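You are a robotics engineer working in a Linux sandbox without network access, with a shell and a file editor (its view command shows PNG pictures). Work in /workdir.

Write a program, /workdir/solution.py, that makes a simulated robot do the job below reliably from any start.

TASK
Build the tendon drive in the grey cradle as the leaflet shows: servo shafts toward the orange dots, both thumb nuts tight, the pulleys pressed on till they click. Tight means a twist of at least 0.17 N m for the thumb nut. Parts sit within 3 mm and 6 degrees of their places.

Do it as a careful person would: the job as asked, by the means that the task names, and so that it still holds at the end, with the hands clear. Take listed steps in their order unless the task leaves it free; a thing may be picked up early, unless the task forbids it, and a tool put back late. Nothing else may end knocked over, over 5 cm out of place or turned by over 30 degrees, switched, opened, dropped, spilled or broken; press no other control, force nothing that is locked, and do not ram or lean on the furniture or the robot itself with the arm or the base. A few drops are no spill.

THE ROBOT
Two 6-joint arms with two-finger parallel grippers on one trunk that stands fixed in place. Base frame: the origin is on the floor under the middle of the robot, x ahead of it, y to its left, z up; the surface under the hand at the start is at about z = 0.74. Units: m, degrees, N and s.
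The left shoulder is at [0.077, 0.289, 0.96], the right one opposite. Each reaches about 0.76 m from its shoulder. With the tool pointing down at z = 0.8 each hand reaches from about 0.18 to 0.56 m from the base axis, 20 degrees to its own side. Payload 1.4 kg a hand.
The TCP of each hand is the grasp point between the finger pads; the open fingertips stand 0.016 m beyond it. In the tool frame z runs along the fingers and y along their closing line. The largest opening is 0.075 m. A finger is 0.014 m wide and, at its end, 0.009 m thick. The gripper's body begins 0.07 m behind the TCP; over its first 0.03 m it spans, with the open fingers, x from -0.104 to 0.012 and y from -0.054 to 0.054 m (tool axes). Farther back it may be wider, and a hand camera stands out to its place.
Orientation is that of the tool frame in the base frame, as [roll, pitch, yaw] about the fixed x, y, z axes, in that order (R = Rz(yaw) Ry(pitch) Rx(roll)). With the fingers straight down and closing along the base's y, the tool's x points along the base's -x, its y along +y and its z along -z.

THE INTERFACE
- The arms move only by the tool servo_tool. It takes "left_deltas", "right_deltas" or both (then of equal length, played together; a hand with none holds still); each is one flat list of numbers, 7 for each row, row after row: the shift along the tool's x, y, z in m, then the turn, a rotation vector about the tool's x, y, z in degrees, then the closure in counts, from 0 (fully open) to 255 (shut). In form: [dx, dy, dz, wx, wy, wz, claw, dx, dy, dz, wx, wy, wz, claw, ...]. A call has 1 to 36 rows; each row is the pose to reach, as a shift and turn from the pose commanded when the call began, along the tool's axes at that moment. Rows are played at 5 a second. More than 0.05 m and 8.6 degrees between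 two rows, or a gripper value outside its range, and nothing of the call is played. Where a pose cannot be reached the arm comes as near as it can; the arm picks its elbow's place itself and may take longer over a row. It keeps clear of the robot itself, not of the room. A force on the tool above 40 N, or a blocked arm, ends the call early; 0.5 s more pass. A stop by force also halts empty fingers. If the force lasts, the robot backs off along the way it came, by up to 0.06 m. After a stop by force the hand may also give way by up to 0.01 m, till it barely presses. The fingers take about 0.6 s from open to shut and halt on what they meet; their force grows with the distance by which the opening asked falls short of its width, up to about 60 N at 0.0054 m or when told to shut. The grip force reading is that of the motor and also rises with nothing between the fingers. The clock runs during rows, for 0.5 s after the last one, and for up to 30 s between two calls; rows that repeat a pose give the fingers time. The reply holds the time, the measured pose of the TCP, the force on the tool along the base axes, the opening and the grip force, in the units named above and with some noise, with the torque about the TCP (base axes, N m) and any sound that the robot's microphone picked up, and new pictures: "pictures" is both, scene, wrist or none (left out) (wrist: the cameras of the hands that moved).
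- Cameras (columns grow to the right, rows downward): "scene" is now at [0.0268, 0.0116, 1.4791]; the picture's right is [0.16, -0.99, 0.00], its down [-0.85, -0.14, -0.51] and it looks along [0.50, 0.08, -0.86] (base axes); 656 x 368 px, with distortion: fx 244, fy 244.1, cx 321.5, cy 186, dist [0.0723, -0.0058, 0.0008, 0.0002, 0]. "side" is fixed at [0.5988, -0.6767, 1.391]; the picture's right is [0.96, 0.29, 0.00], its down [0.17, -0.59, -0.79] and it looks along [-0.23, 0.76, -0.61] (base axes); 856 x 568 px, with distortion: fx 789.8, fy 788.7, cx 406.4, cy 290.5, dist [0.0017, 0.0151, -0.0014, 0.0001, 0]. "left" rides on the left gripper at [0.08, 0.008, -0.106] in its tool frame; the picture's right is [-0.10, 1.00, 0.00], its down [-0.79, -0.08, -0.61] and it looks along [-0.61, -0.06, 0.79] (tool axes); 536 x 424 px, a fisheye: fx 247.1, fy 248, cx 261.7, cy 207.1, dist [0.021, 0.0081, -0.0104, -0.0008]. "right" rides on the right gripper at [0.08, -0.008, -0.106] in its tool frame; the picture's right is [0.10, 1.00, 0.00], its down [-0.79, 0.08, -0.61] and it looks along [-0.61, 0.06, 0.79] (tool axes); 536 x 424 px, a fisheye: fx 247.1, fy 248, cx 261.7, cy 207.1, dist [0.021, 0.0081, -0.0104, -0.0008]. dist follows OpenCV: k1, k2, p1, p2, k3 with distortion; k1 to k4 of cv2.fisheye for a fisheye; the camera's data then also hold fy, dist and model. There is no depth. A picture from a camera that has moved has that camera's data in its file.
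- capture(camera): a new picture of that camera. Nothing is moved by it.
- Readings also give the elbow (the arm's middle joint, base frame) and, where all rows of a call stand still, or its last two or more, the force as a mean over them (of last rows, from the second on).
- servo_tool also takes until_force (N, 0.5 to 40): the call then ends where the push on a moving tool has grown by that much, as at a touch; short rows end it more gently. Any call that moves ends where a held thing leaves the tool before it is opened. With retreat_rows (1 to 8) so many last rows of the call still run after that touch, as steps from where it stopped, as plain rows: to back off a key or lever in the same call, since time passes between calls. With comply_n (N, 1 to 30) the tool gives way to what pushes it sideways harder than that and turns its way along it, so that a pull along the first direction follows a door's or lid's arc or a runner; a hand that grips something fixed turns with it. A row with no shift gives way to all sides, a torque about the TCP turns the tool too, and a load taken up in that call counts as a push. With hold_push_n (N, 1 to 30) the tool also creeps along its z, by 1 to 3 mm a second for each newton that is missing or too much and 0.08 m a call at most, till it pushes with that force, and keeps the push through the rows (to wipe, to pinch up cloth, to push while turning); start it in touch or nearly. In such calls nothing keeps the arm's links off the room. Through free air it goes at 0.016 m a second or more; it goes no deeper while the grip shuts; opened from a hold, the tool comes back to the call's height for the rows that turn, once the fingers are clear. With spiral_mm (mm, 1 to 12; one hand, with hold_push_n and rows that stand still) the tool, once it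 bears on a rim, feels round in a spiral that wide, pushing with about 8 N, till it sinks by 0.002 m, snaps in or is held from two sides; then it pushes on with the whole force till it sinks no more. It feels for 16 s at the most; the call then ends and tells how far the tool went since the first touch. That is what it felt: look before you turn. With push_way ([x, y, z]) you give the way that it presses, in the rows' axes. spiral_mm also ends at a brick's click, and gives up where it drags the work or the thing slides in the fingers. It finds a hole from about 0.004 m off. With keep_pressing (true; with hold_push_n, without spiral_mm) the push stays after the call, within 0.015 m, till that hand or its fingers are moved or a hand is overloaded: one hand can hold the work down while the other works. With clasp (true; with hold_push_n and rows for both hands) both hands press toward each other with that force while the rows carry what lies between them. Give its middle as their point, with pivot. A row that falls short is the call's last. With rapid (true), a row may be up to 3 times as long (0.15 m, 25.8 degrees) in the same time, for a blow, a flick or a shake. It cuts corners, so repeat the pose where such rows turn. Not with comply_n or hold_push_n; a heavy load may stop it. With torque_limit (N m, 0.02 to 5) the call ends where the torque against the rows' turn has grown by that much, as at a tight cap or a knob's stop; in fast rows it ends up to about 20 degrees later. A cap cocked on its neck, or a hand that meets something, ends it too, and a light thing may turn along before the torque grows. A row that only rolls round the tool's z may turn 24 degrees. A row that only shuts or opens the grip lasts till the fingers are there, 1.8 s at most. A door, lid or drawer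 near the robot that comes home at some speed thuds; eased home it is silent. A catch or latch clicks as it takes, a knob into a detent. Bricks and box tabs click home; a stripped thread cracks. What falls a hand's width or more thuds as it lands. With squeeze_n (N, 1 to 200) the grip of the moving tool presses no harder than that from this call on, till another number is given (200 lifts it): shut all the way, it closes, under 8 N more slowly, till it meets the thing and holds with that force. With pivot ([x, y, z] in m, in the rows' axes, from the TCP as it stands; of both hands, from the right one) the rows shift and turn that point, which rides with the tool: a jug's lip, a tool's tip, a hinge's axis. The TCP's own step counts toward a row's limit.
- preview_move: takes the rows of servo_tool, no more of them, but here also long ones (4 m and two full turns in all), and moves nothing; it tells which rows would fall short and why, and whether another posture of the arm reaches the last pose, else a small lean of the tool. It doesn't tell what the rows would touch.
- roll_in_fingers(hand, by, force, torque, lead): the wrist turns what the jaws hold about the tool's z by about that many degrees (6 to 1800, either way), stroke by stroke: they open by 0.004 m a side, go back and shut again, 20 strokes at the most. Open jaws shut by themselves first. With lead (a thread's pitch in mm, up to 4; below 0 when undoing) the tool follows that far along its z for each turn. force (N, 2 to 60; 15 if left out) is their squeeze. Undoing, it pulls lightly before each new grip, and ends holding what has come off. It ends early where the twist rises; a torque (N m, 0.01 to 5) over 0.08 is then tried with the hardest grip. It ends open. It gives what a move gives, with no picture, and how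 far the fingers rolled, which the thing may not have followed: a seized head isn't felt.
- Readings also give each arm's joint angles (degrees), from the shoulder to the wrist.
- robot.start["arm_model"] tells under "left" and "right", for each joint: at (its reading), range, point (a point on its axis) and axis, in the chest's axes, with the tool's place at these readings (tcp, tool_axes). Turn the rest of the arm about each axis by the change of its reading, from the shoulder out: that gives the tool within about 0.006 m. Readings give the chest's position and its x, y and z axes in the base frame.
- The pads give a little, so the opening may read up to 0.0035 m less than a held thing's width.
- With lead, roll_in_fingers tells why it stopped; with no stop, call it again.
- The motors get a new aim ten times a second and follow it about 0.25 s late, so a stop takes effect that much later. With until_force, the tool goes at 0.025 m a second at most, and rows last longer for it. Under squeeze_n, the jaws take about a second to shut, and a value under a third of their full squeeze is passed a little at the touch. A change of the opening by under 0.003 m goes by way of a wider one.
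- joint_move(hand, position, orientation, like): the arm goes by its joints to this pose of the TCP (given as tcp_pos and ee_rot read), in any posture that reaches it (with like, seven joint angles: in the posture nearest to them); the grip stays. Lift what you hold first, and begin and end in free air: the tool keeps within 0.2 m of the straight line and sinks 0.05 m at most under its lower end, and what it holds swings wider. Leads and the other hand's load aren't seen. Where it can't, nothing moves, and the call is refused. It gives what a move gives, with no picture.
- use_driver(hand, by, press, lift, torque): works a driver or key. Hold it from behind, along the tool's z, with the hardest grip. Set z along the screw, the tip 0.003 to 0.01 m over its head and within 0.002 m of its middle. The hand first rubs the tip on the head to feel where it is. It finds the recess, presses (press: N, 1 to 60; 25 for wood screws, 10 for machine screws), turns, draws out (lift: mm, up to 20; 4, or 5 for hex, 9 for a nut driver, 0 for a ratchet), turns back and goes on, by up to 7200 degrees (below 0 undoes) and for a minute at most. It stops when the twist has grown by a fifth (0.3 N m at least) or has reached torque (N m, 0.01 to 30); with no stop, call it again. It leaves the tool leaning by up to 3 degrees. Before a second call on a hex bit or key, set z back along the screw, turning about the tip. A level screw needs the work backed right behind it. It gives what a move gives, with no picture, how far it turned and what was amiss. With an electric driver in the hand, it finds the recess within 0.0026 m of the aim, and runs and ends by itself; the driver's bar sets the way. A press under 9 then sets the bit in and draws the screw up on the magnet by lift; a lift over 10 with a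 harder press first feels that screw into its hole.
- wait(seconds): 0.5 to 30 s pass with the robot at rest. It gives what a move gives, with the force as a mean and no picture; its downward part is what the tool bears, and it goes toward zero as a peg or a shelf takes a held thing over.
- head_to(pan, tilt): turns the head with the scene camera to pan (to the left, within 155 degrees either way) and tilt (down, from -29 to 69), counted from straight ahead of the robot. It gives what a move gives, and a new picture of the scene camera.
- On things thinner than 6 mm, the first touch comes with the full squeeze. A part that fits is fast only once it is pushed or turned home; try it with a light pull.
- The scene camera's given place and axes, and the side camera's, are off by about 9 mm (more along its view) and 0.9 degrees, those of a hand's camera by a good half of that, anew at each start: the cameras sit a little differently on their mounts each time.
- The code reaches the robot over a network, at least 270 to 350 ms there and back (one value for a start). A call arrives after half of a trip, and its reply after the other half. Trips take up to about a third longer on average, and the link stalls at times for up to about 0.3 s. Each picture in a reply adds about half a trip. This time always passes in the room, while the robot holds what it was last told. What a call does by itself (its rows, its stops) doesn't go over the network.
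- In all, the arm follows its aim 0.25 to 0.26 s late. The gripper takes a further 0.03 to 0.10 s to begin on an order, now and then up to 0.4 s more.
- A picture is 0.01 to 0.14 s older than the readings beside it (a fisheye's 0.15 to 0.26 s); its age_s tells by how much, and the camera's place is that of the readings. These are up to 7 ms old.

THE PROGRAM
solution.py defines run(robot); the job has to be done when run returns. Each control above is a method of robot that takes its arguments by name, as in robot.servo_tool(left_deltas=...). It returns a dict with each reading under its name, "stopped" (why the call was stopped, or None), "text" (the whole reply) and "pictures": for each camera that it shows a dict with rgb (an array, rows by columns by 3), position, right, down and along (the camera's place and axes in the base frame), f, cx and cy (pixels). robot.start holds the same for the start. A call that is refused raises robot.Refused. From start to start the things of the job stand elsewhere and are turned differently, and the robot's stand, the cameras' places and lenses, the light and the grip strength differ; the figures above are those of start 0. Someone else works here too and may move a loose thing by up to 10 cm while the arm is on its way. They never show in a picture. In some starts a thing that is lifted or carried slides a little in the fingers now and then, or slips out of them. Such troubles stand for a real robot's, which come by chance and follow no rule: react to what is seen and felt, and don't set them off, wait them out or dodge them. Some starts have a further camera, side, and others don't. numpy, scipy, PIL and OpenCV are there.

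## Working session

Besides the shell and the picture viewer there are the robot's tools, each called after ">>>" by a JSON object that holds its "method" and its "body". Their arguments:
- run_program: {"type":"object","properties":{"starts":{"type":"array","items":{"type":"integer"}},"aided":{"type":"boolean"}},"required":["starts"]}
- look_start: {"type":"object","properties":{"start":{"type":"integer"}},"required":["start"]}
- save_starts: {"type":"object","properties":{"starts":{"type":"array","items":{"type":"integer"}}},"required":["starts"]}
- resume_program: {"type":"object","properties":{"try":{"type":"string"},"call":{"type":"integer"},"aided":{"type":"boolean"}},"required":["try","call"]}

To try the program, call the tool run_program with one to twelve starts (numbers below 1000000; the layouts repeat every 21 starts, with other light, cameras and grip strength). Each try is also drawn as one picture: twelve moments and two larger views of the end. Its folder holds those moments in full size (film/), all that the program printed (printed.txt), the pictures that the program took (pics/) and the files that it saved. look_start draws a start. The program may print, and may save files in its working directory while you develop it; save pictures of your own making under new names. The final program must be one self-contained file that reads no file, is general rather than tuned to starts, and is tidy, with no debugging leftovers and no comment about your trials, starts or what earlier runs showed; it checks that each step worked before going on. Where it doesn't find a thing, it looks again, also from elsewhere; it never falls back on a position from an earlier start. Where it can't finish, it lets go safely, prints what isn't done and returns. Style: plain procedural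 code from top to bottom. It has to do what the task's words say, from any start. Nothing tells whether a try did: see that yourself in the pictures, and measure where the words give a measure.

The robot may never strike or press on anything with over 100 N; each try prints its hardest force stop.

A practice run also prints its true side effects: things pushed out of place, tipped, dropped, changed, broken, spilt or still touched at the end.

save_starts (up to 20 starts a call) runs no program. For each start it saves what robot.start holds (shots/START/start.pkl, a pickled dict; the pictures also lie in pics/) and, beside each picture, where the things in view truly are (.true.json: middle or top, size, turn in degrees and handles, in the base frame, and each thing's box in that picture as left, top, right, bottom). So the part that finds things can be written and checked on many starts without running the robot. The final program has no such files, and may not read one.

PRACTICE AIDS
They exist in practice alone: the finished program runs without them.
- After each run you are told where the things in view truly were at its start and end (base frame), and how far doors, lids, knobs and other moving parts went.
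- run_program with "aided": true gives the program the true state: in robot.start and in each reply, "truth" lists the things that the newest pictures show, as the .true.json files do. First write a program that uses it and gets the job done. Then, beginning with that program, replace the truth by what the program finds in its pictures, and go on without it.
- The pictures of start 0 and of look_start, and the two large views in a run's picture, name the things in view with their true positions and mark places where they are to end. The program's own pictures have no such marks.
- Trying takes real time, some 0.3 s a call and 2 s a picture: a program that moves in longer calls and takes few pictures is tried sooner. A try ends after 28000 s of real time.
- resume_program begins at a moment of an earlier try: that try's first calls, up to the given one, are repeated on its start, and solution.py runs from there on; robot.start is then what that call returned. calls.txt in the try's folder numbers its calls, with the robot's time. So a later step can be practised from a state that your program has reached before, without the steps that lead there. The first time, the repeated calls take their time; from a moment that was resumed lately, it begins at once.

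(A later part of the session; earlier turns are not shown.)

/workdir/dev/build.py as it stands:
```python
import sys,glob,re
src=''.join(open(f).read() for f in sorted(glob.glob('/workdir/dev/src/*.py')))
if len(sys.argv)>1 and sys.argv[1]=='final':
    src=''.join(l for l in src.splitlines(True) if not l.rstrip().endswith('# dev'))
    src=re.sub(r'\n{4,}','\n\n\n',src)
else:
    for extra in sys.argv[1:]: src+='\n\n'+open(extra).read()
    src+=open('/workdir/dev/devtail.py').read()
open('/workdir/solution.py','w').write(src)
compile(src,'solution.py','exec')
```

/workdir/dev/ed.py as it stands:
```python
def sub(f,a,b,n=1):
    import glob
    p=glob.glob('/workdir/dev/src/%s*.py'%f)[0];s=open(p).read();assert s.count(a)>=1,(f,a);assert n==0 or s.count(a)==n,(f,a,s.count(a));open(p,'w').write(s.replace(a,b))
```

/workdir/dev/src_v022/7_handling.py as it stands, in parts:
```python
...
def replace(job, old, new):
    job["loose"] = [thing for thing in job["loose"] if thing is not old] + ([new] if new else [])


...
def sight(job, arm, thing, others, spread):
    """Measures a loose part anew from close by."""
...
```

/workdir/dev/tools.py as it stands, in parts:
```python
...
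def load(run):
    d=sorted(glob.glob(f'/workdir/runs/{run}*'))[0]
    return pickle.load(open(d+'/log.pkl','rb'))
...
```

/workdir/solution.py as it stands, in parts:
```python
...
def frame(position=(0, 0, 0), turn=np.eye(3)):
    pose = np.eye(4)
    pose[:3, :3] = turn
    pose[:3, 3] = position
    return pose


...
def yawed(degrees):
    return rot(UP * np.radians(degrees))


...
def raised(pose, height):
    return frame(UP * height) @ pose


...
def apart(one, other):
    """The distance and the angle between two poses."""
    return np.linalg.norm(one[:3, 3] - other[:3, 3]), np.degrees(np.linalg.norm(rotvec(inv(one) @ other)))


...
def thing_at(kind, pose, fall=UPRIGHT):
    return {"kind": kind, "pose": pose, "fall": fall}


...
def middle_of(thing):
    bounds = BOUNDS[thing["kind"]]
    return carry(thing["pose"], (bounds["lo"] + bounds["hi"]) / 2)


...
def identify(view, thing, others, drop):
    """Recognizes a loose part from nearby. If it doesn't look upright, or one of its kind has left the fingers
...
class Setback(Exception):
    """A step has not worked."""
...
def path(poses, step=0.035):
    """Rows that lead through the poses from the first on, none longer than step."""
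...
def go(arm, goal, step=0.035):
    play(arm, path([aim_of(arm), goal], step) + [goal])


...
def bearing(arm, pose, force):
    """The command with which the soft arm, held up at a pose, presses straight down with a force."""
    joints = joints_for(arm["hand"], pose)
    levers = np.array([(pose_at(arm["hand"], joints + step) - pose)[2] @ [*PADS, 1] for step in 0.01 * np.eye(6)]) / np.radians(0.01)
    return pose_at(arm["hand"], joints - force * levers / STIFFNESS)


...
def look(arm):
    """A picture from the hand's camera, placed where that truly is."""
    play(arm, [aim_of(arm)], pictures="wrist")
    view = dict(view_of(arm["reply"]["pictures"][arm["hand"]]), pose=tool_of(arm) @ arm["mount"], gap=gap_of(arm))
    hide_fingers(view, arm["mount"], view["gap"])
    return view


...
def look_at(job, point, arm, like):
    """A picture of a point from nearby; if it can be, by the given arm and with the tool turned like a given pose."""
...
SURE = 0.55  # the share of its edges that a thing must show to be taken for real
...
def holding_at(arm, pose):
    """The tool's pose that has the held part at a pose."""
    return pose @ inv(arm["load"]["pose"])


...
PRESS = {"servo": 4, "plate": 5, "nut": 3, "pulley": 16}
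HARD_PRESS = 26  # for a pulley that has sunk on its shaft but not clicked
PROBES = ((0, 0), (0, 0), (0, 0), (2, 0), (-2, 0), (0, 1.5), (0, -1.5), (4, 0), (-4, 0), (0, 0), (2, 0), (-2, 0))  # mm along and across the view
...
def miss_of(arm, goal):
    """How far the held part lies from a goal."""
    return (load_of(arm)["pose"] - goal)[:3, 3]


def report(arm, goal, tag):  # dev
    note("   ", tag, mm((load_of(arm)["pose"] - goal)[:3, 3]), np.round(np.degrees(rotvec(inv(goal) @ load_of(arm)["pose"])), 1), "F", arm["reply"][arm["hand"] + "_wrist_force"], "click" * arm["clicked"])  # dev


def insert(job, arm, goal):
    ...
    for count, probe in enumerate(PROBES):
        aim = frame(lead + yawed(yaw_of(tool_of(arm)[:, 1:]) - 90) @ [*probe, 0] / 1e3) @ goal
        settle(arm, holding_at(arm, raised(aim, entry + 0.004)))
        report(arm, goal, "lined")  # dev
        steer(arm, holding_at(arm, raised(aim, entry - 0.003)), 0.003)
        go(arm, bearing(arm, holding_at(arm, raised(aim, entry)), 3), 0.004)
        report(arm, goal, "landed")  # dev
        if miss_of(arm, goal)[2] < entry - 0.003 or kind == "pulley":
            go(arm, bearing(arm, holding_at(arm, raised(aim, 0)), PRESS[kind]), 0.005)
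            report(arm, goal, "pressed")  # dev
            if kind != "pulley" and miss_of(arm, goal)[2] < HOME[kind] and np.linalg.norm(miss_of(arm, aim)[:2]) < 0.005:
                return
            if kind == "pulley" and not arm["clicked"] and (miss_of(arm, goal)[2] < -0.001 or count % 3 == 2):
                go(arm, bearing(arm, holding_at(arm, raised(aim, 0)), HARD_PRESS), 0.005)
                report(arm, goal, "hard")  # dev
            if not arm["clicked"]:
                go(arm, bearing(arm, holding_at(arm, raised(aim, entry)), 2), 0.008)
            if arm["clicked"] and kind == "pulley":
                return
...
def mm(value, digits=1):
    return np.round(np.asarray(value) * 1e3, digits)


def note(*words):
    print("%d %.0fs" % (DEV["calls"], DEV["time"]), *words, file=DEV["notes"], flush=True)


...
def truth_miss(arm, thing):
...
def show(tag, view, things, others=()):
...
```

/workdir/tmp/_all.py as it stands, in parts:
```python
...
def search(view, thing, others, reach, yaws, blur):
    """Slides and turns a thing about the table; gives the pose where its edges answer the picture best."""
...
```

```bash
cd /workdir; python3 - <<'EOF'
import pickle
for r in pickle.load(open('/tmp/press.pkl','rb')):
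    if r[1] in('030_start104','030_start90','033_start133'): print(r)
for run,a in (('030_start104',540),('033_start87',560),('030_start90',535)):
    L=pickle.load(open(f'runs/{run}/log.pkl','rb'));last=None
    for e in L:
        if 'call' in e and e['call']>a:
            s=sorted((t['centre'],t['yaw'],t['tilt']) for t in e['reply'].get('truth',[]) if t['name']=='servo')
            if len(s)==3 and s!=last: print(run,e['call'],s);last=s
EOF
grep -E "stuck|check|pressed|landed|lined" runs/030_start104/notes.txt | awk '$1>880 && $1<905' | cut -c1-140
```

```text
(True, '030_start104', 514, 1, [0.0, 0.0, 49.0], -122.0, 2, '-0.8, 0.6, 14.1')
(False, '030_start104', 549, 2, [0.0, 1.0, 50.0], 66.0, 1, '2.1, 0.6, 16.7')
(False, '030_start104', 686, 2, [-1.0, 0.0, 49.0], 56.0, 1, '2.0, -0.2, 15.5')
(False, '030_start104', 719, 2, [-1.0, 1.0, 49.0], 56.0, 1, '0.3, -0.2, 14.3')
(False, '030_start104', 852, 2, [-1.0, 1.0, 50.0], 28.0, 1, '0.7, 0.4, 17.2')
(False, '030_start104', 889, 2, [-1.0, 1.0, 49.0], 28.0, 1, '-0.2, 0.9, 15.4')
(True, '030_start104', 897, 2, [0.0, 0.0, 49.0], 28.0, 1, '0.9, 0.6, 16.7')
(True, '030_start104', 932, 0, [0.0, -0.0, 49.0], 55.0, 0, '-0.1, 0.0, 14.2')
(False, '030_start90', 547, 1, [1.0, 0.0, 49.0], -30.0, 1, '-1.1, 1.6, 15.3')
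(True, '030_start90', 575, 1, [1.0, 0.0, 49.0], -30.0, 0, '3.5, -1.2, 15.8')
(True, '030_start90', 610, 2, [0.0, 0.0, 49.0], -152.0, 1, '-1.7, 1.8, 16.0')
(True, '030_start90', 641, 0, [1.0, 0.0, 49.0], -51.0, 0, '-1.7, 0.1, 14.9')
(True, '033_start133', 690, 0, [0.0, 1.0, 49.0], -13.0, 0, '0.4, -0.6, 15.7')
(False, '033_start133', 860, 1, [0.0, 2.0, 51.0], -163.0, 15, '-0.7, -0.7, 24.8')
(False, '033_start133', 888, 1, [0.0, 2.0, 51.0], -163.0, 15, '-1.3, 0.1, 26.9')
(False, '033_start133', 916, 1, [0.0, 1.0, 51.0], -163.0, 14, '0.9, 0.4, 27.9')
(False, '033_start133', 946, 1, [0.0, 2.0, 51.0], -163.0, 14, '-0.4, -1.4, 27.0')
(True, '033_start133', 1001, 1, [0.0, 0.0, 49.0], -142.0, 0, '1.6, 1.2, 16.3')
030_start104 541 [([0.436, 0.062, 0.771], -90.0, 0), ([0.436, 0.1, 0.771], 90.0, 0), ([0.436, 0.138, 0.771], -90.0, 0)]
030_start104 770 [([0.436, 0.062, 0.771], -90.0, 0), ([0.436, 0.1, 0.771], 91.0, 0), ([0.436, 0.138, 0.771], -90.0, 0)]
030_start104 777 [([0.436, 0.062, 0.771], -90.0, 0), ([0.436, 0.1, 0.771], 90.0, 0), ([0.436, 0.138, 0.771], -90.0, 0)]
030_start104 779 [([0.436, 0.062, 0.771], -90.0, 0), ([0.436, 0.1, 0.771], 91.0, 0), ([0.436, 0.138, 0.771], -90.0, 0)]
030_start104 783 [([0.436, 0.062, 0.771], -90.0, 0), ([0.436, 0.1, 0.771], 90.0, 0), ([0.436, 0.138, 0.771], -90.0, 0)]
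030_start104 787 [([0.436, 0.062, 0.771], -90.0, 0), ([0.436, 0.1, 0.771], 91.0, 0), ([0.436, 0.138, 0.771], -90.0, 0)]
030_start104 792 [([0.436, 0.062, 0.771], -90.0, 0), ([0.436, 0.1, 0.771], 90.0, 0), ([0.436, 0.138, 0.771], -90.0, 0)]
030_start104 793 [([0.436, 0.062, 0.771], -90.0, 0), ([0.436, 0.1, 0.771], 91.0, 0), ([0.436, 0.138, 0.771], -90.0, 0)]
030_start104 857 [([0.436, 0.062, 0.771], -90.0, 0), ([0.436, 0.1, 0.771], 90.0, 0), ([0.436, 0.138, 0.771], -90.0, 0)]
030_start104 859 [([0.436, 0.062, 0.771], -90.0, 0), ([0.436, 0.1, 0.771], 91.0, 0), ([0.436, 0.138, 0.771], -90.0, 0)]
030_start104 879 [([0.436, 0.062, 0.771], -90.0, 0), ([0.436, 0.1, 0.771], 90.0, 0), ([0.436, 0.138, 0.771], -90.0, 0)]
033_start87 561 [([0.486, -0.038, 0.771], -90.0, 0), ([0.486, 0.0, 0.771], 90.0, 0), ([0.486, 0.038, 0.771], -90.0, 0)]
030_start90 536 [([0.386, 0.112, 0.771], -90.0, 0), ([0.386, 0.15, 0.771], 90.0, 0), ([0.386, 0.188, 0.771], -90.0, 0)]
886 1709s     lined [-0.8 -0.1  9.5] [-0.1  0.2 -0.1] F [-0.2, -0.3, 0.8] 
888 1712s     landed [-1.2 -0.4  1.9] [-0.3 -0.3  0. ] F [2.2, -1.6, 1.4] 
889 1715s     pressed [-2.9 -3.  -3.7] [-0.9 -1.1 -0.3] F [-0.2, 0.9, 15.4] 
891 1718s     stuck [-0.7  0.1  5.2] [-0.6 -0.7  0. ] F [1.0, -0.4, 1.0] 
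894 1723s     lined [-0.   0.5 10.5] [-0.1  0.1  0.3] F [-0.3, 0.8, 0.0] 
896 1726s     landed [-0.5 -0.1  4.3] [-0.1 -0.1  0. ] F [1.2, 0.5, 2.6] 
897 1730s     pressed [-2.  -2.2  0.2] [-0.8 -1.5 -0.1] F [0.9, 0.6, 16.7] click
901 1735s   check [0.84, 0.79, 0.59] [-0.4  0.6 -0.2] [-0.2  1.   0. ] ERR [0. 0. 0.] true [10. 38. 49.] tilt 0
```

```bash
cd /workdir; python3 - <<'EOF'
import glob,re,numpy as np
from collections import defaultdict
D=defaultdict(list)
for f in sorted(glob.glob('/workdir/runs/03[0-3]_*/notes.txt')):
    kind=None;forced=False
    for l in open(f):
        if 'FORCED' in l: break
        m=re.search(r'MOVE (servo|plate|nut|pulley)(\S*)',l)
        if m: kind=m[1]+('*' if m[2] else '')
        tag=f.split('/')[3][2:].replace('_start',':')+'@'+l.split()[0] if l.split() else ''
        m=re.search(r'  sight ([\d.]+) \[',l)
        if m: D['above',kind].append((float(m[1]),tag))
        m=re.search(r'  sight ([\d.]+) ([\d.]+) \[',l)
        if m: D['close',kind].append((float(m[1]),tag))
        m=re.search(r'  inspect ([\d.]+)',l)
        if m: D['inspect',kind].append((float(m[1]),tag))
        m=re.search(r'  check \[([\d.]+)',l)
        if m: D['check',kind].append((float(m[1]),tag))
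        m=re.search(r' work ([\d.]+)',l)
        if m: D['work',kind].append((float(m[1]),tag))
        m=re.search(r' cradle ([\d.]+)',l)
        if m: D['cradle',''].append((float(m[1]),tag))
for k in sorted(D):
    v=sorted(D[k]);print(k,len(v),'median',v[len(v)//2][0],v[:4])
EOF
```

```text
('above', 'nut') 72 median 0.83 [(0.0, '1:105@353'), (0.01, '0:92@367'), (0.01, '1:115@245'), (0.02, '2:133@288')]
('above', 'plate') 53 median 0.9 [(0.0, '0:85@192'), (0.0, '1:105@189'), (0.48, '1:121@145'), (0.68, '1:87@169')]
('above', 'pulley') 75 median 0.94 [(0.0, '1:104@533'), (0.0, '1:121@481'), (0.01, '1:120@445'), (0.6, '1:114@584')]
('above', 'servo') 176 median 0.8 [(0.57, '1:95@133'), (0.59, '1:95@115'), (0.61, '0:85@133'), (0.63, '2:136@94')]
('above', 'servo*') 6 median 0.85 [(0.57, '2:129@59'), (0.63, '2:133@60'), (0.77, '1:109@80'), (0.85, '1:115@77')]
('check', 'nut') 47 median 0.92 [(0.79, '1:124@311'), (0.8, '1:120@438'), (0.84, '0:102@299'), (0.84, '0:96@506')]
('check', 'plate') 28 median 0.97 [(0.94, '0:92@199'), (0.94, '1:115@236'), (0.95, '0:102@168'), (0.95, '1:114@202')]
('check', 'pulley') 72 median 0.92 [(0.68, '0:90@614'), (0.75, '1:105@673'), (0.78, '0:90@645'), (0.81, '0:86@586')]
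('check', 'servo') 118 median 0.68 [(0.43, '0:91@59'), (0.48, '3:126@146'), (0.5, '3:131@149'), (0.55, '0:86@147')]
('close', 'nut') 63 median 0.55 [(0.25, '0:102@181'), (0.28, '0:90@203'), (0.28, '1:118@205'), (0.34, '1:110@204')]
('close', 'plate') 49 median 0.87 [(0.56, '0:98@185'), (0.6, '1:109@247'), (0.63, '1:105@166'), (0.7, '2:126@124')]
('close', 'pulley') 72 median 0.68 [(0.38, '1:114@506'), (0.4, '0:91@606'), (0.41, '1:105@645'), (0.47, '0:90@627')]
('close', 'servo') 175 median 0.76 [(0.45, '0:95@62'), (0.45, '1:95@121'), (0.45, '1:95@136'), (0.47, '1:95@65')]
('close', 'servo*') 6 median 0.56 [(0.21, '2:129@65'), (0.46, '1:109@85'), (0.55, '2:133@133'), (0.56, '2:133@66')]
('cradle', '') 288 median 0.91 [(0.77, '3:136@17'), (0.78, '2:136@17'), (0.81, '2:136@19'), (0.82, '3:136@19')]
('inspect', 'nut') 76 median 0.91 [(0.0, '1:105@362'), (0.0, '1:105@370'), (0.74, '1:118@423'), (0.75, '3:133@368')]
('inspect', 'plate') 69 median 0.94 [(0.74, '0:96@179'), (0.75, '1:105@147'), (0.84, '1:87@201'), (0.84, '1:87@225')]
('inspect', 'pulley') 76 median 0.96 [(0.83, '1:115@584'), (0.84, '0:102@529'), (0.85, '1:105@638'), (0.85, '1:121@526')]
('inspect', 'servo') 192 median 0.78 [(0.52, '3:136@89'), (0.54, '2:136@84'), (0.54, '3:136@97'), (0.55, '2:136@92')]
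('inspect', 'servo*') 1 median 0.65 [(0.65, '2:133@58')]
('work', 'nut') 177 median 0.88 [(0.6, '0:92@227'), (0.62, '0:98@551'), (0.62, '1:114@494'), (0.62, '1:124@311')]
('work', 'plate') 86 median 0.65 [(0.47, '0:96@224'), (0.47, '1:105@222'), (0.5, '1:114@202'), (0.53, '0:86@170')]
('work', 'pulley') 259 median 0.89 [(0.65, '0:101@584'), (0.7, '1:114@516'), (0.7, '1:114@525'), (0.71, '0:101@574')]
('work', 'servo') 371 median 0.84 [(0.65, '1:124@122'), (0.65, '1:87@162'), (0.66, '0:91@174'), (0.67, '3:141@111')]
```

```bash
cd /workdir; python3 - <<'EOF'
import sys;sys.path.insert(0,'/workdir/dev')
from ed import sub
sub('7','''    view = look_at(job, middle_of(thing), move["arm"], thing["pose"] @ move["approach"])
    found = identify(view, thing, job["built"] + job["loose"], job["drops"].get(kind)) if view else dict(thing, share=0.0)
    note("  inspect", round(found["share"], 2), mm(middle_of(found) - middle_of(thing)), round(apart(found["pose"], thing["pose"])[1]), found["fall"])  # dev
    view and show("inspect", view, [found], job["built"])  # dev
''','''    sights = []
    for turn in (0, 70, -70):  # what is not clear from one side is looked at from others
        view = look_at(job, middle_of(thing), move["arm"], frame(turn=yawed(turn)) @ thing["pose"] @ move["approach"])
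        sights.append((identify(view, thing, job["built"] + job["loose"], job["drops"].get(kind)) if view else dict(thing, share=0.0), view))
        found = sights[-1][0]  # dev
        note("  inspect", round(found["share"], 2), mm(middle_of(found) - middle_of(thing)), round(apart(found["pose"], thing["pose"])[1]), found["fall"])  # dev
        view and show("inspect", view, [found], job["built"])  # dev
        if not DOUBTFUL < sights[-1][0]["share"] < SURE:
            break
    found, view = max(sights, key=lambda sight: sight[0]["share"])
''')
sub('7','''    if found["share"] < SURE:
        job["in vain"]''','''    distance, angle = apart(found["pose"], thing["pose"])
    if found["share"] < (DOUBTFUL if distance < 0.008 and angle < 20 else SURE):
        job["in vain"]''')
sub('6','''SURE = 0.55  # the share of its edges that a thing must show to be taken for real
''','''SURE, DOUBTFUL = 0.55, 0.4  # the share of its edges that a thing must show to be taken for real: anywhere, and where it is expected
''')
sub('7','''    if thing["share"] < 0.4:
        raise Setback(f"the {thing['kind']}''','''    if thing["share"] < DOUBTFUL:
        raise Setback(f"the {thing['kind']}''')
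sub('7','''    if seen["share"] < 0.4:
        raise Setback("the plate''','''    if seen["share"] < DOUBTFUL:
        raise Setback("the plate''')
sub('7','''HARD_PRESS = 26  # for a pulley that has sunk on its shaft but not clicked
''','''LEANS = ((2, 0), (-2, 0), (0, 2), (0, -2), (0, 0), (3, 3), (-3, -3), (3, -3), (-3, 3))  # mm, for a pulley that sits on its shaft off the middle
''')
sub('7','''def insert(job, arm, goal):''','''def press_home(arm, goal):
    """Eases and presses a pulley that is on its shaft, leaning it to each side in turn, till it clicks."""
    for count, lean in enumerate(LEANS):
        if arm["clicked"]:
            return
        pose = holding_at(arm, frame([*lean, 0] / np.array(1e3)) @ goal)
        go(arm, raised(pose, 0.002), 0.008)
        go(arm, bearing(arm, pose, PRESS["pulley"] + count), 0.008)
        report(arm, goal, f"leaned{count}")  # dev
        note("      ", truth_miss(dict(arm, reply=look(arm) and arm["reply"]), thing_at("pulley", goal)))  # dev


def insert(job, arm, goal):''')
sub('7','''            if kind == "pulley" and not arm["clicked"] and (miss_of(arm, goal)[2] < -0.001 or count % 3 == 2):
                go(arm, bearing(arm, holding_at(arm, raised(aim, 0)), HARD_PRESS), 0.005)
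                report(arm, goal, "hard")  # dev
''','''            if kind == "pulley" and miss_of(arm, goal)[2] < -0.0015:
                press_home(arm, aim)
''')
sub('7','''        if kind == "pulley" and (arm["clicked"] or miss_of(arm, goal)[2] < entry / 2 and np.linalg.norm(miss_of(arm, goal)[:2]) < 0.004):
            return
''','''        if kind == "pulley" and (arm["clicked"] or miss_of(arm, goal)[2] < entry / 2 and np.linalg.norm(miss_of(arm, goal)[:2]) < 0.004):
            press_home(arm, goal)
            return
''')
sub('7','''    for count, probe in enumerate(PROBES):''','''    for probe in PROBES:''')
EOF
cat > dev/x13.py <<'EOF'
RNG = np.random.default_rng()


def biased(arm, aim, goal):
    """Pushes a pulley that has sunk against a wall of its bore."""
    if miss_of(arm, goal)[2] > 0.0045:
        go(arm, bearing(arm, holding_at(arm, raised(aim, 0.003)), 4), 0.004)
    if miss_of(arm, goal)[2] < 0.003:
        way = RNG.uniform(0, 360)
        aim = frame(yawed(way) @ [0.004, 0, 0]) @ aim
        go(arm, holding_at(arm, raised(aim, 0.001)), 0.004)
        look(arm)
        note("    BIASED", round(way), truth_miss(arm, thing_at("pulley", goal)))
    return aim
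EOF
python3 dev/build.py dev/x13.py; python3 - <<'EOF'
s=open('/workdir/solution.py').read()
old='''            go(arm, bearing(arm, holding_at(arm, raised(aim, 0)), PRESS[kind]), 0.005)
            report(arm, goal, "pressed")  # dev
'''
assert old in s
s=s.replace(old,'''            go(arm, bearing(arm, holding_at(arm, raised(biased(arm, aim, goal) if kind == "pulley" else aim, 0)), PRESS[kind]), 0.005)
            report(arm, goal, "pressed")  # dev
''')
open('/workdir/solution.py','w').write(s);compile(s,'s','exec')
EOF
grep -n "def press_home" -A14 solution.py
```

```text
1430:def press_home(arm, goal):
1431-    """Eases and presses a pulley that is on its shaft, leaning it to each side in turn, till it clicks."""
1432-    for count, lean in enumerate(LEANS):
1433-        if arm["clicked"]:
1434-            return
1435-        pose = holding_at(arm, frame([*lean, 0] / np.array(1e3)) @ goal)
1436-        go(arm, raised(pose, 0.002), 0.008)
1437-        go(arm, bearing(arm, pose, PRESS["pulley"] + count), 0.008)
1438-        report(arm, goal, f"leaned{count}")  # dev
1439-        note("      ", truth_miss(dict(arm, reply=look(arm) and arm["reply"]), thing_at("pulley", goal)))  # dev
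1440-
1441-
1442-def insert(job, arm, goal):
1443-    """Lowers the held part into its place and presses it home. Where it lands on the work instead, that
1444-    tells how low it sits in the fingers, and the camera tells how to aim better."""
```

```bash
cd /workdir; sed -i 's|frame(\[\*lean, 0\] / np.array(1e3))|frame(np.array([*lean, 0]) / 1e3)|' dev/src/7_handling.py solution.py; grep -n "lean, 0" solution.py
```

```text
1435:        pose = holding_at(arm, frame(np.array([*lean, 0]) / 1e3) @ goal)
```

>>> {"method": "run_program", "body": {"starts": [147,148,149,150,153,154,155,157,159,161,164,167], "aided": true}}

```text
start 147: the program ran to its end; ended at 1366 s after 639 calls; force stops 0; side effects: none; picture: runs/035_start147/film.png
truly, at the start (base frame, m): servo middle [0.375, 0.268, 0.765], turned 27.0 degrees; servo middle [0.517, -0.002, 0.765], turned -150.0 degrees; servo middle [0.344, -0.042, 0.765], turned -167.0 degrees; clamp plate middle [0.61, 0.054, 0.756], turned -95.0 degrees; thumb nut middle [0.417, -0.233, 0.746], turned -107.0 degrees; thumb nut middle [0.383, -0.167, 0.746], turned -78.0 degrees; tendon pulley middle [0.487, -0.118, 0.747], turned 179.0 degrees; tendon pulley middle [0.591, -0.109, 0.747], turned -72.0 degrees; tendon pulley middle [0.664, -0.085, 0.747], turned -58.0 degrees; plate rest middle [0.61, 0.054, 0.747], turned -95.0 degrees
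truly, at the end (base frame, m): servo middle [0.436, 0.0, 0.771], turned 90.0 degrees; servo middle [0.436, -0.038, 0.771], turned -90.0 degrees; servo middle [0.436, 0.038, 0.771], turned -90.0 degrees; clamp plate middle [0.436, 0.001, 0.785], turned -90.0 degrees; thumb nut middle [0.436, 0.085, 0.794], turned 13.0 degrees; thumb nut middle [0.436, -0.085, 0.794], turned -31.0 degrees; tendon pulley middle [0.426, 0.0, 0.796], turned 169.0 degrees; tendon pulley middle [0.446, -0.038, 0.796], turned -2.0 degrees; tendon pulley middle [0.446, 0.038, 0.796], turned -159.0 degrees
the fingers missed the plate
The tendon drive is built.
calls 639 sim 1366.0 real 1589 cpu 219

start 148: the program ran to its end; ended at 1320 s after 655 calls; force stops 0; side effects: none; picture: runs/035_start148/film.png
truly, at the start (base frame, m): servo middle [0.388, -0.049, 0.765], turned 69.0 degrees; servo middle [0.606, 0.22, 0.765], turned -130.0 degrees; servo middle [0.484, 0.239, 0.765], turned 38.0 degrees; clamp plate middle [0.634, 0.069, 0.756], turned -77.0 degrees; thumb nut middle [0.495, -0.105, 0.746], turned 57.0 degrees; thumb nut middle [0.432, -0.129, 0.746], turned -167.0 degrees; tendon pulley middle [0.652, -0.141, 0.747], turned 173.0 degrees; tendon pulley middle [0.633, -0.197, 0.747], turned -63.0 degrees; tendon pulley middle [0.5, -0.195, 0.747], turned 61.0 degrees
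truly, at the end (base frame, m): servo middle [0.486, 0.088, 0.771], turned -90.0 degrees; servo middle [0.486, 0.012, 0.771], turned -90.0 degrees; servo middle [0.486, 0.05, 0.771], turned 90.0 degrees; clamp plate middle [0.486, 0.05, 0.785], turned -91.0 degrees; thumb nut middle [0.486, 0.135, 0.794], turned 148.0 degrees; thumb nut middle [0.486, -0.035, 0.794], turned 166.0 degrees; tendon pulley middle [0.496, 0.088, 0.796], turned -88.0 degrees; tendon pulley middle [0.476, 0.05, 0.796], turned -14.0 degrees; tendon pulley middle [0.496, 0.012, 0.796], turned 100.0 degrees
The tendon drive is built.
calls 655 sim 1320.3 real 1413 cpu 152

start 149: the program ran to its end; ended at 1135 s after 571 calls; force stops 0; side effects: none; picture: runs/035_start149/film.png
truly, at the start (base frame, m): servo middle [0.511, 0.019, 0.765], turned 23.0 degrees; servo middle [0.324, 0.02, 0.765], turned 157.0 degrees; servo middle [0.404, 0.173, 0.765], turned -60.0 degrees; clamp plate middle [0.581, 0.0, 0.756], turned -90.0 degrees; thumb nut middle [0.583, -0.151, 0.746], turned -154.0 degrees; thumb nut middle [0.644, 0.072, 0.746], turned -24.0 degrees; tendon pulley middle [0.371, -0.158, 0.747], turned -128.0 degrees; tendon pulley middle [0.585, -0.268, 0.747], turned 123.0 degrees; tendon pulley middle [0.52, 0.157, 0.747], turned -56.0 degrees; plate rest middle [0.581, 0.0, 0.747], turned -90.0 degrees
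truly, at the end (base frame, m): servo middle [0.436, -0.038, 0.771], turned -90.0 degrees; servo middle [0.436, 0.0, 0.771], turned 90.0 degrees; servo middle [0.436, 0.038, 0.771], turned -90.0 degrees; clamp plate middle [0.436, 0.0, 0.785], turned -90.0 degrees; thumb nut middle [0.436, -0.085, 0.794], turned 172.0 degrees; thumb nut middle [0.436, 0.085, 0.794], turned 177.0 degrees; tendon pulley middle [0.446, -0.038, 0.796], turned 33.0 degrees; tendon pulley middle [0.426, 0.0, 0.796], turned -146.0 degrees; tendon pulley middle [0.446, 0.038, 0.796], turned 125.0 degrees
The tendon drive is built.
calls 571 sim 1134.7 real 1293 cpu 149

start 150: the program ran to its end; ended at 1970 s after 930 calls; force stops 0; side effects: none; picture: runs/035_start150/film.png
truly, at the start (base frame, m): servo middle [0.388, -0.043, 0.765], turned 63.0 degrees; servo middle [0.469, 0.207, 0.765], turned 120.0 degrees; servo middle [0.393, 0.048, 0.765], turned 85.0 degrees; clamp plate middle [0.584, -0.053, 0.756], turned -103.0 degrees; thumb nut middle [0.676, -0.105, 0.746], turned -77.0 degrees; thumb nut middle [0.695, -0.004, 0.746], turned -34.0 degrees; tendon pulley middle [0.468, -0.169, 0.747], turned 13.0 degrees; tendon pulley middle [0.702, -0.167, 0.747], turned 69.0 degrees; tendon pulley middle [0.569, 0.125, 0.747], turned 1.0 degrees; plate rest middle [0.584, -0.053, 0.747], turned -103.0 degrees
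truly, at the end (base frame, m): servo middle [0.486, 0.038, 0.771], turned -90.0 degrees; servo middle [0.486, -0.038, 0.771], turned -90.0 degrees; servo middle [0.486, 0.0, 0.771], turned 90.0 degrees; clamp plate middle [0.486, 0.0, 0.785], turned -90.0 degrees; thumb nut middle [0.486, 0.085, 0.794], turned -41.0 degrees; thumb nut middle [0.486, -0.085, 0.794], turned 12.0 degrees; tendon pulley middle [0.476, 0.0, 0.796], turned -130.0 degrees; tendon pulley middle [0.496, -0.038, 0.796], turned 176.0 degrees; tendon pulley middle [0.496, 0.038, 0.796], turned -71.0 degrees
the nut does not go in
the pulley does not sit in its place
the fingers missed the pulley
The tendon drive is built.
calls 930 sim 1969.5 real 2401 cpu 291

start 153: the program ran to its end; ended at 1190 s after 614 calls; force stops 0; side effects: none; picture: runs/035_start153/film.png
truly, at the start (base frame, m): servo middle [0.399, 0.368, 0.765], turned 11.0 degrees; servo middle [0.307, 0.319, 0.765], turned 135.0 degrees; servo middle [0.293, 0.233, 0.765], turned 122.0 degrees; clamp plate middle [0.563, 0.197, 0.756], turned -59.0 degrees; thumb nut middle [0.312, -0.043, 0.746], turned 44.0 degrees; thumb nut middle [0.607, -0.086, 0.746], turned 130.0 degrees; tendon pulley middle [0.317, 0.017, 0.747], turned 169.0 degrees; tendon pulley middle [0.583, 0.053, 0.747], turned -4.0 degrees; tendon pulley middle [0.455, -0.047, 0.747], turned 16.0 degrees; folded orange t-shirt middle [0.416, -0.387, 0.792], turned -90.0 degrees; folded orange t-shirt middle [0.417, -0.392, 0.771], turned -89.0 degrees; folded orange t-shirt middle [0.416, -0.386, 0.75], turned -91.0 degrees; plate rest middle [0.563, 0.197, 0.747], turned -59.0 degrees
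truly, at the end (base frame, m): servo middle [0.386, 0.15, 0.771], turned 90.0 degrees; servo middle [0.386, 0.112, 0.771], turned -89.0 degrees; servo middle [0.386, 0.188, 0.771], turned -90.0 degrees; clamp plate middle [0.385, 0.15, 0.785], turned -90.0 degrees; thumb nut middle [0.386, 0.235, 0.794], turned -38.0 degrees; thumb nut middle [0.386, 0.065, 0.794], turned -149.0 degrees; tendon pulley middle [0.376, 0.15, 0.796], turned -39.0 degrees; tendon pulley middle [0.396, 0.112, 0.796], turned -60.0 degrees; tendon pulley middle [0.396, 0.188, 0.796], turned 8.0 degrees; folded orange t-shirt middle [0.416, -0.387, 0.792], turned -90.0 degrees; folded orange t-shirt middle [0.417, -0.392, 0.771], turned -89.0 degrees; folded orange t-shirt middle [0.416, -0.386, 0.75], turned -91.0 degrees
the nut is not where it was
The tendon drive is built.
calls 614 sim 1189.8 real 1261 cpu 106

start 154: the program ran to its end; ended at 1245 s after 624 calls; force stops 0; side effects: none; picture: runs/035_start154/film.png
truly, at the start (base frame, m): servo middle [0.332, -0.008, 0.765], turned -157.0 degrees; servo middle [0.503, 0.229, 0.765], turned 70.0 degrees; servo middle [0.637, 0.237, 0.765], turned -57.0 degrees; clamp plate middle [0.542, 0.094, 0.756], turned -72.0 degrees; thumb nut middle [0.558, -0.039, 0.746], turned 88.0 degrees; thumb nut middle [0.662, -0.012, 0.746], turned -4.0 degrees; tendon pulley middle [0.61, -0.222, 0.747], turned 61.0 degrees; tendon pulley middle [0.457, -0.239, 0.747], turned 163.0 degrees; tendon pulley middle [0.455, -0.152, 0.747], turned 171.0 degrees; plate rest middle [0.542, 0.094, 0.747], turned -72.0 degrees
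truly, at the end (base frame, m): servo middle [0.436, 0.0, 0.771], turned 90.0 degrees; servo middle [0.436, -0.038, 0.771], turned -90.0 degrees; servo middle [0.436, 0.038, 0.771], turned -90.0 degrees; clamp plate middle [0.436, 0.0, 0.785], turned -90.0 degrees; thumb nut middle [0.436, -0.085, 0.794], turned 49.0 degrees; thumb nut middle [0.436, 0.085, 0.794], turned 106.0 degrees; tendon pulley middle [0.446, 0.038, 0.796], turned 116.0 degrees; tendon pulley middle [0.446, -0.038, 0.796], turned -9.0 degrees; tendon pulley middle [0.426, 0.0, 0.796], turned 168.0 degrees
The tendon drive is built.
calls 624 sim 1244.3 real 1335 cpu 144

start 155: the program ran to its end; ended at 1382 s after 661 calls; force stops 0; side effects: none; picture: runs/035_start155/film.png
truly, at the start (base frame, m): servo middle [0.574, 0.263, 0.765], turned -94.0 degrees; servo middle [0.627, 0.146, 0.765], turned -106.0 degrees; servo middle [0.537, 0.207, 0.765], turned 162.0 degrees; clamp plate middle [0.667, -0.085, 0.756], turned -85.0 degrees; thumb nut middle [0.45, 0.006, 0.746], turned -133.0 degrees; thumb nut middle [0.741, 0.105, 0.746], turned 60.0 degrees; tendon pulley middle [0.462, -0.186, 0.747], turned 66.0 degrees; tendon pulley middle [0.444, -0.068, 0.747], turned -160.0 degrees; tendon pulley middle [0.424, 0.083, 0.747], turned 24.0 degrees; plate rest middle [0.667, -0.085, 0.747], turned -85.0 degrees
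truly, at the end (base frame, m): servo middle [0.536, 0.038, 0.771], turned -90.0 degrees; servo middle [0.536, -0.038, 0.771], turned -90.0 degrees; servo middle [0.536, 0.0, 0.771], turned 90.0 degrees; clamp plate middle [0.536, 0.001, 0.785], turned -90.0 degrees; thumb nut middle [0.536, 0.085, 0.794], turned 165.0 degrees; thumb nut middle [0.536, -0.085, 0.794], turned 95.0 degrees; tendon pulley middle [0.546, 0.038, 0.796], turned 139.0 degrees; tendon pulley middle [0.546, -0.038, 0.796], turned -109.0 degrees; tendon pulley middle [0.526, 0.0, 0.796], turned -47.0 degrees
the left arm did not get there: stopped in row 5 (left hand): the held thing left the tool; the commanded pose is now the measured one
The tendon drive is built.
calls 661 sim 1381.8 real 1665 cpu 201

start 157: the program ran to its end; ended at 1034 s after 530 calls; force stops 0; side effects: none; picture: runs/035_start157/film.png
truly, at the start (base frame, m): servo middle [0.46, 0.329, 0.765], turned -139.0 degrees; servo middle [0.357, 0.152, 0.765], turned -27.0 degrees; servo middle [0.309, 0.193, 0.765], turned 177.0 degrees; clamp plate middle [0.548, 0.145, 0.756], turned -105.0 degrees; thumb nut middle [0.502, -0.007, 0.746], turned 112.0 degrees; thumb nut middle [0.385, -0.078, 0.746], turned -138.0 degrees; tendon pulley middle [0.406, -0.135, 0.747], turned 80.0 degrees; tendon pulley middle [0.373, 0.245, 0.747], turned -167.0 degrees; tendon pulley middle [0.342, 0.032, 0.747], turned 4.0 degrees; plate rest middle [0.548, 0.145, 0.747], turned -105.0 degrees; folded orange t-shirt middle [0.466, -0.387, 0.792], turned -90.0 degrees; folded orange t-shirt middle [0.467, -0.392, 0.771], turned -89.0 degrees; folded orange t-shirt middle [0.466, -0.386, 0.75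], turned -91.0 degrees
truly, at the end (base frame, m): servo middle [0.436, 0.188, 0.771], turned -90.0 degrees; servo middle [0.436, 0.112, 0.771], turned -90.0 degrees; servo middle [0.436, 0.15, 0.771], turned 90.0 degrees; clamp plate middle [0.436, 0.151, 0.785], turned -90.0 degrees; thumb nut middle [0.436, 0.235, 0.794], turned -133.0 degrees; thumb nut middle [0.436, 0.065, 0.794], turned 100.0 degrees; tendon pulley middle [0.446, 0.188, 0.796], turned -173.0 degrees; tendon pulley middle [0.446, 0.112, 0.796], turned 141.0 degrees; tendon pulley middle [0.426, 0.15, 0.796], turned -178.0 degrees; folded orange t-shirt middle [0.466, -0.387, 0.792], turned -90.0 degrees; folded orange t-shirt middle [0.467, -0.392, 0.771], turned -89.0 degrees; folded orange t-shirt middle [0.466, -0.386, 0.75], turned -91.0 degrees
The tendon drive is built.
calls 530 sim 1033.7 real 1016 cpu 101

start 159: the program ran to its end; ended at 1122 s after 580 calls; force stops 0; side effects: none; picture: runs/035_start159/film.png
truly, at the start (base frame, m): servo middle [0.396, -0.06, 0.765], turned 28.0 degrees; servo middle [0.386, 0.046, 0.765], turned 149.0 degrees; servo middle [0.572, 0.03, 0.765], turned 7.0 degrees; clamp plate middle [0.666, 0.019, 0.756], turned -67.0 degrees; thumb nut middle [0.609, 0.241, 0.746], turned -17.0 degrees; thumb nut middle [0.527, -0.147, 0.746], turned 113.0 degrees; tendon pulley middle [0.454, 0.195, 0.747], turned -125.0 degrees; tendon pulley middle [0.465, -0.178, 0.747], turned -177.0 degrees; tendon pulley middle [0.365, -0.173, 0.747], turned 81.0 degrees; folded orange t-shirt middle [0.516, -0.537, 0.792], turned -90.0 degrees; folded orange t-shirt middle [0.517, -0.542, 0.771], turned -89.0 degrees; folded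 orange t-shirt middle [0.516, -0.536, 0.75], turned -91.0 degrees
truly, at the end (base frame, m): servo middle [0.486, -0.038, 0.771], turned -90.0 degrees; servo middle [0.486, 0.0, 0.771], turned 90.0 degrees; servo middle [0.486, 0.038, 0.771], turned -90.0 degrees; clamp plate middle [0.487, 0.001, 0.785], turned -90.0 degrees; thumb nut middle [0.486, 0.085, 0.794], turned 39.0 degrees; thumb nut middle [0.486, -0.085, 0.794], turned -180.0 degrees; tendon pulley middle [0.496, 0.038, 0.796], turned -115.0 degrees; tendon pulley middle [0.476, 0.0, 0.796], turned 172.0 degrees; tendon pulley middle [0.496, -0.038, 0.796], turned -81.0 degrees
The tendon drive is built.
calls 580 sim 1122.0 real 1210 cpu 123

start 161: the program ran to its end; ended at 1444 s after 710 calls; force stops 8, the hardest at 40 N; side effects: none; picture: runs/035_start161/film.png
truly, at the start (base frame, m): servo middle [0.469, 0.186, 0.765], turned 13.0 degrees; servo middle [0.429, -0.13, 0.765], turned 132.0 degrees; servo middle [0.399, 0.243, 0.765], turned 77.0 degrees; clamp plate middle [0.615, -0.006, 0.756], turned -84.0 degrees; thumb nut middle [0.401, 0.029, 0.746], turned -107.0 degrees; thumb nut middle [0.62, -0.199, 0.746], turned 174.0 degrees; tendon pulley middle [0.491, -0.156, 0.747], turned -119.0 degrees; tendon pulley middle [0.552, -0.176, 0.747], turned 173.0 degrees; tendon pulley middle [0.44, -0.27, 0.747], turned 27.0 degrees; folded orange t-shirt middle [0.516, -0.537, 0.792], turned -90.0 degrees; folded orange t-shirt middle [0.516, -0.542, 0.771], turned -89.0 degrees; folded orange t-shirt middle [0.516, -0.537, 0.75], turned -91.0 degrees
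truly, at the end (base frame, m): servo middle [0.486, 0.038, 0.771], turned -90.0 degrees; servo middle [0.486, 0.0, 0.771], turned 89.0 degrees; servo middle [0.486, -0.038, 0.771], turned -90.0 degrees; clamp plate middle [0.486, 0.0, 0.785], turned -90.0 degrees; thumb nut middle [0.486, -0.085, 0.794], turned 95.0 degrees; thumb nut middle [0.486, 0.085, 0.794], turned -140.0 degrees; tendon pulley middle [0.476, 0.0, 0.796], turned -122.0 degrees; tendon pulley middle [0.496, 0.038, 0.796], turned -131.0 degrees; tendon pulley middle [0.496, -0.038, 0.796], turned 83.0 degrees
the right arm did not get there: stopped in row 3 (right hand): the force on the tool passed its limit at 40 N (the readings are from after the stop); the commanded pose is now the measured one
the right arm did not get there: stopped in row 2 (right hand): the force on the tool passed its limit at 40 N (the readings are from after the stop); the commanded pose is now the measured one
the plate is not where it was
the right arm did not get there: stopped in row 2 (right hand): the force on the tool passed its limit at 40 N (the readings are from after the stop); the commanded pose is now the measured one
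the plate is not where it was
the right arm did not get there: stopped in row 2 (right hand): the force on the tool passed its limit at 40 N (the readings are from after the stop); the commanded pose is now the measured one
the right arm did not get there: stopped in row 3 (right hand): the force on the tool passed its limit at 40 N (the readings are from after the stop); the commanded pose is now the measured one
the right arm did not get there: stopped in row 1 (right hand): the force on the tool passed its limit at 40 N (the readings are from after the stop); the commanded pose is now the measured one
the right arm did not get there: stopped in row 4 (right hand): the force on the tool passed its limit at 40 N (the readings are from after the stop); the commanded pose is now the measured one
the right arm did not get there: stopped in row 1 (right hand): the force on the tool passed its limit at 40 N (the readings are from after the stop); the commanded pose is now the measured one
The tendon drive is built.
calls 710 sim 1444.2 real 1632 cpu 213

start 164: the program ran to its end; ended at 1131 s after 573 calls; force stops 0; side effects: none; picture: runs/035_start164/film.png
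truly, at the start (base frame, m): servo middle [0.526, 0.297, 0.765], turned 122.0 degrees; servo middle [0.37, 0.26, 0.765], turned 122.0 degrees; servo middle [0.647, 0.245, 0.765], turned -43.0 degrees; clamp plate middle [0.62, 0.046, 0.756], turned -114.0 degrees; thumb nut middle [0.363, -0.106, 0.746], turned -63.0 degrees; thumb nut middle [0.513, -0.01, 0.746], turned 174.0 degrees; tendon pulley middle [0.351, -0.055, 0.747], turned 80.0 degrees; tendon pulley middle [0.528, -0.094, 0.747], turned 78.0 degrees; tendon pulley middle [0.558, -0.148, 0.747], turned 26.0 degrees; plate rest middle [0.62, 0.046, 0.747], turned -114.0 degrees
truly, at the end (base frame, m): servo middle [0.436, 0.138, 0.771], turned -90.0 degrees; servo middle [0.436, 0.1, 0.771], turned 90.0 degrees; servo middle [0.436, 0.062, 0.771], turned -90.0 degrees; clamp plate middle [0.436, 0.1, 0.785], turned -90.0 degrees; thumb nut middle [0.436, 0.015, 0.794], turned -84.0 degrees; thumb nut middle [0.436, 0.185, 0.794], turned -96.0 degrees; tendon pulley middle [0.426, 0.1, 0.796], turned 101.0 degrees; tendon pulley middle [0.447, 0.062, 0.796], turned -172.0 degrees; tendon pulley middle [0.446, 0.138, 0.796], turned 68.0 degrees; folded orange t-shirt middle [0.466, -0.437, 0.792], turned -90.0 degrees; folded orange t-shirt middle [0.466, -0.442, 0.771], turned -89.0 degrees
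the nut is not where it was
The tendon drive is built.
calls 573 sim 1130.4 real 1231 cpu 126

start 167: the program ran to its end; ended at 1485 s after 690 calls; force stops 0; side effects: none; picture: runs/035_start167/film.png
truly, at the start (base frame, m): servo middle [0.595, 0.304, 0.765], turned -9.0 degrees; servo middle [0.443, 0.345, 0.765], turned 63.0 degrees; servo middle [0.478, 0.275, 0.765], turned 41.0 degrees; clamp plate middle [0.59, 0.105, 0.756], turned -77.0 degrees; thumb nut middle [0.61, -0.126, 0.746], turned -169.0 degrees; thumb nut middle [0.556, -0.155, 0.746], turned -131.0 degrees; tendon pulley middle [0.342, 0.045, 0.747], turned 35.0 degrees; tendon pulley middle [0.388, -0.051, 0.747], turned 15.0 degrees; tendon pulley middle [0.332, 0.187, 0.747], turned -92.0 degrees; plate rest middle [0.59, 0.105, 0.747], turned -77.0 degrees
truly, at the end (base frame, m): servo middle [0.436, 0.062, 0.771], turned -90.0 degrees; servo middle [0.436, 0.138, 0.771], turned -90.0 degrees; servo middle [0.436, 0.1, 0.771], turned 90.0 degrees; clamp plate middle [0.436, 0.101, 0.785], turned -90.0 degrees; thumb nut middle [0.436, 0.185, 0.794], turned 47.0 degrees; thumb nut middle [0.436, 0.015, 0.794], turned -33.0 degrees; tendon pulley middle [0.446, 0.138, 0.797], turned 68.0 degrees; tendon pulley middle [0.446, 0.062, 0.796], turned 60.0 degrees; tendon pulley middle [0.426, 0.1, 0.796], turned -123.0 degrees; folded orange t-shirt middle [0.466, -0.437, 0.792], turned -90.0 degrees; folded orange t-shirt middle [0.466, -0.442, 0.771], turned -89.0 degrees
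the left arm did not get there: stopped in row 5 (left hand): the held thing left the tool; the commanded pose is now the measured one
the left arm did not get there: stopped in row 1 (left hand): the held thing left the tool; the commanded pose is now the measured one
The tendon drive is built.
calls 690 sim 1485.2 real 1748 cpu 230
```

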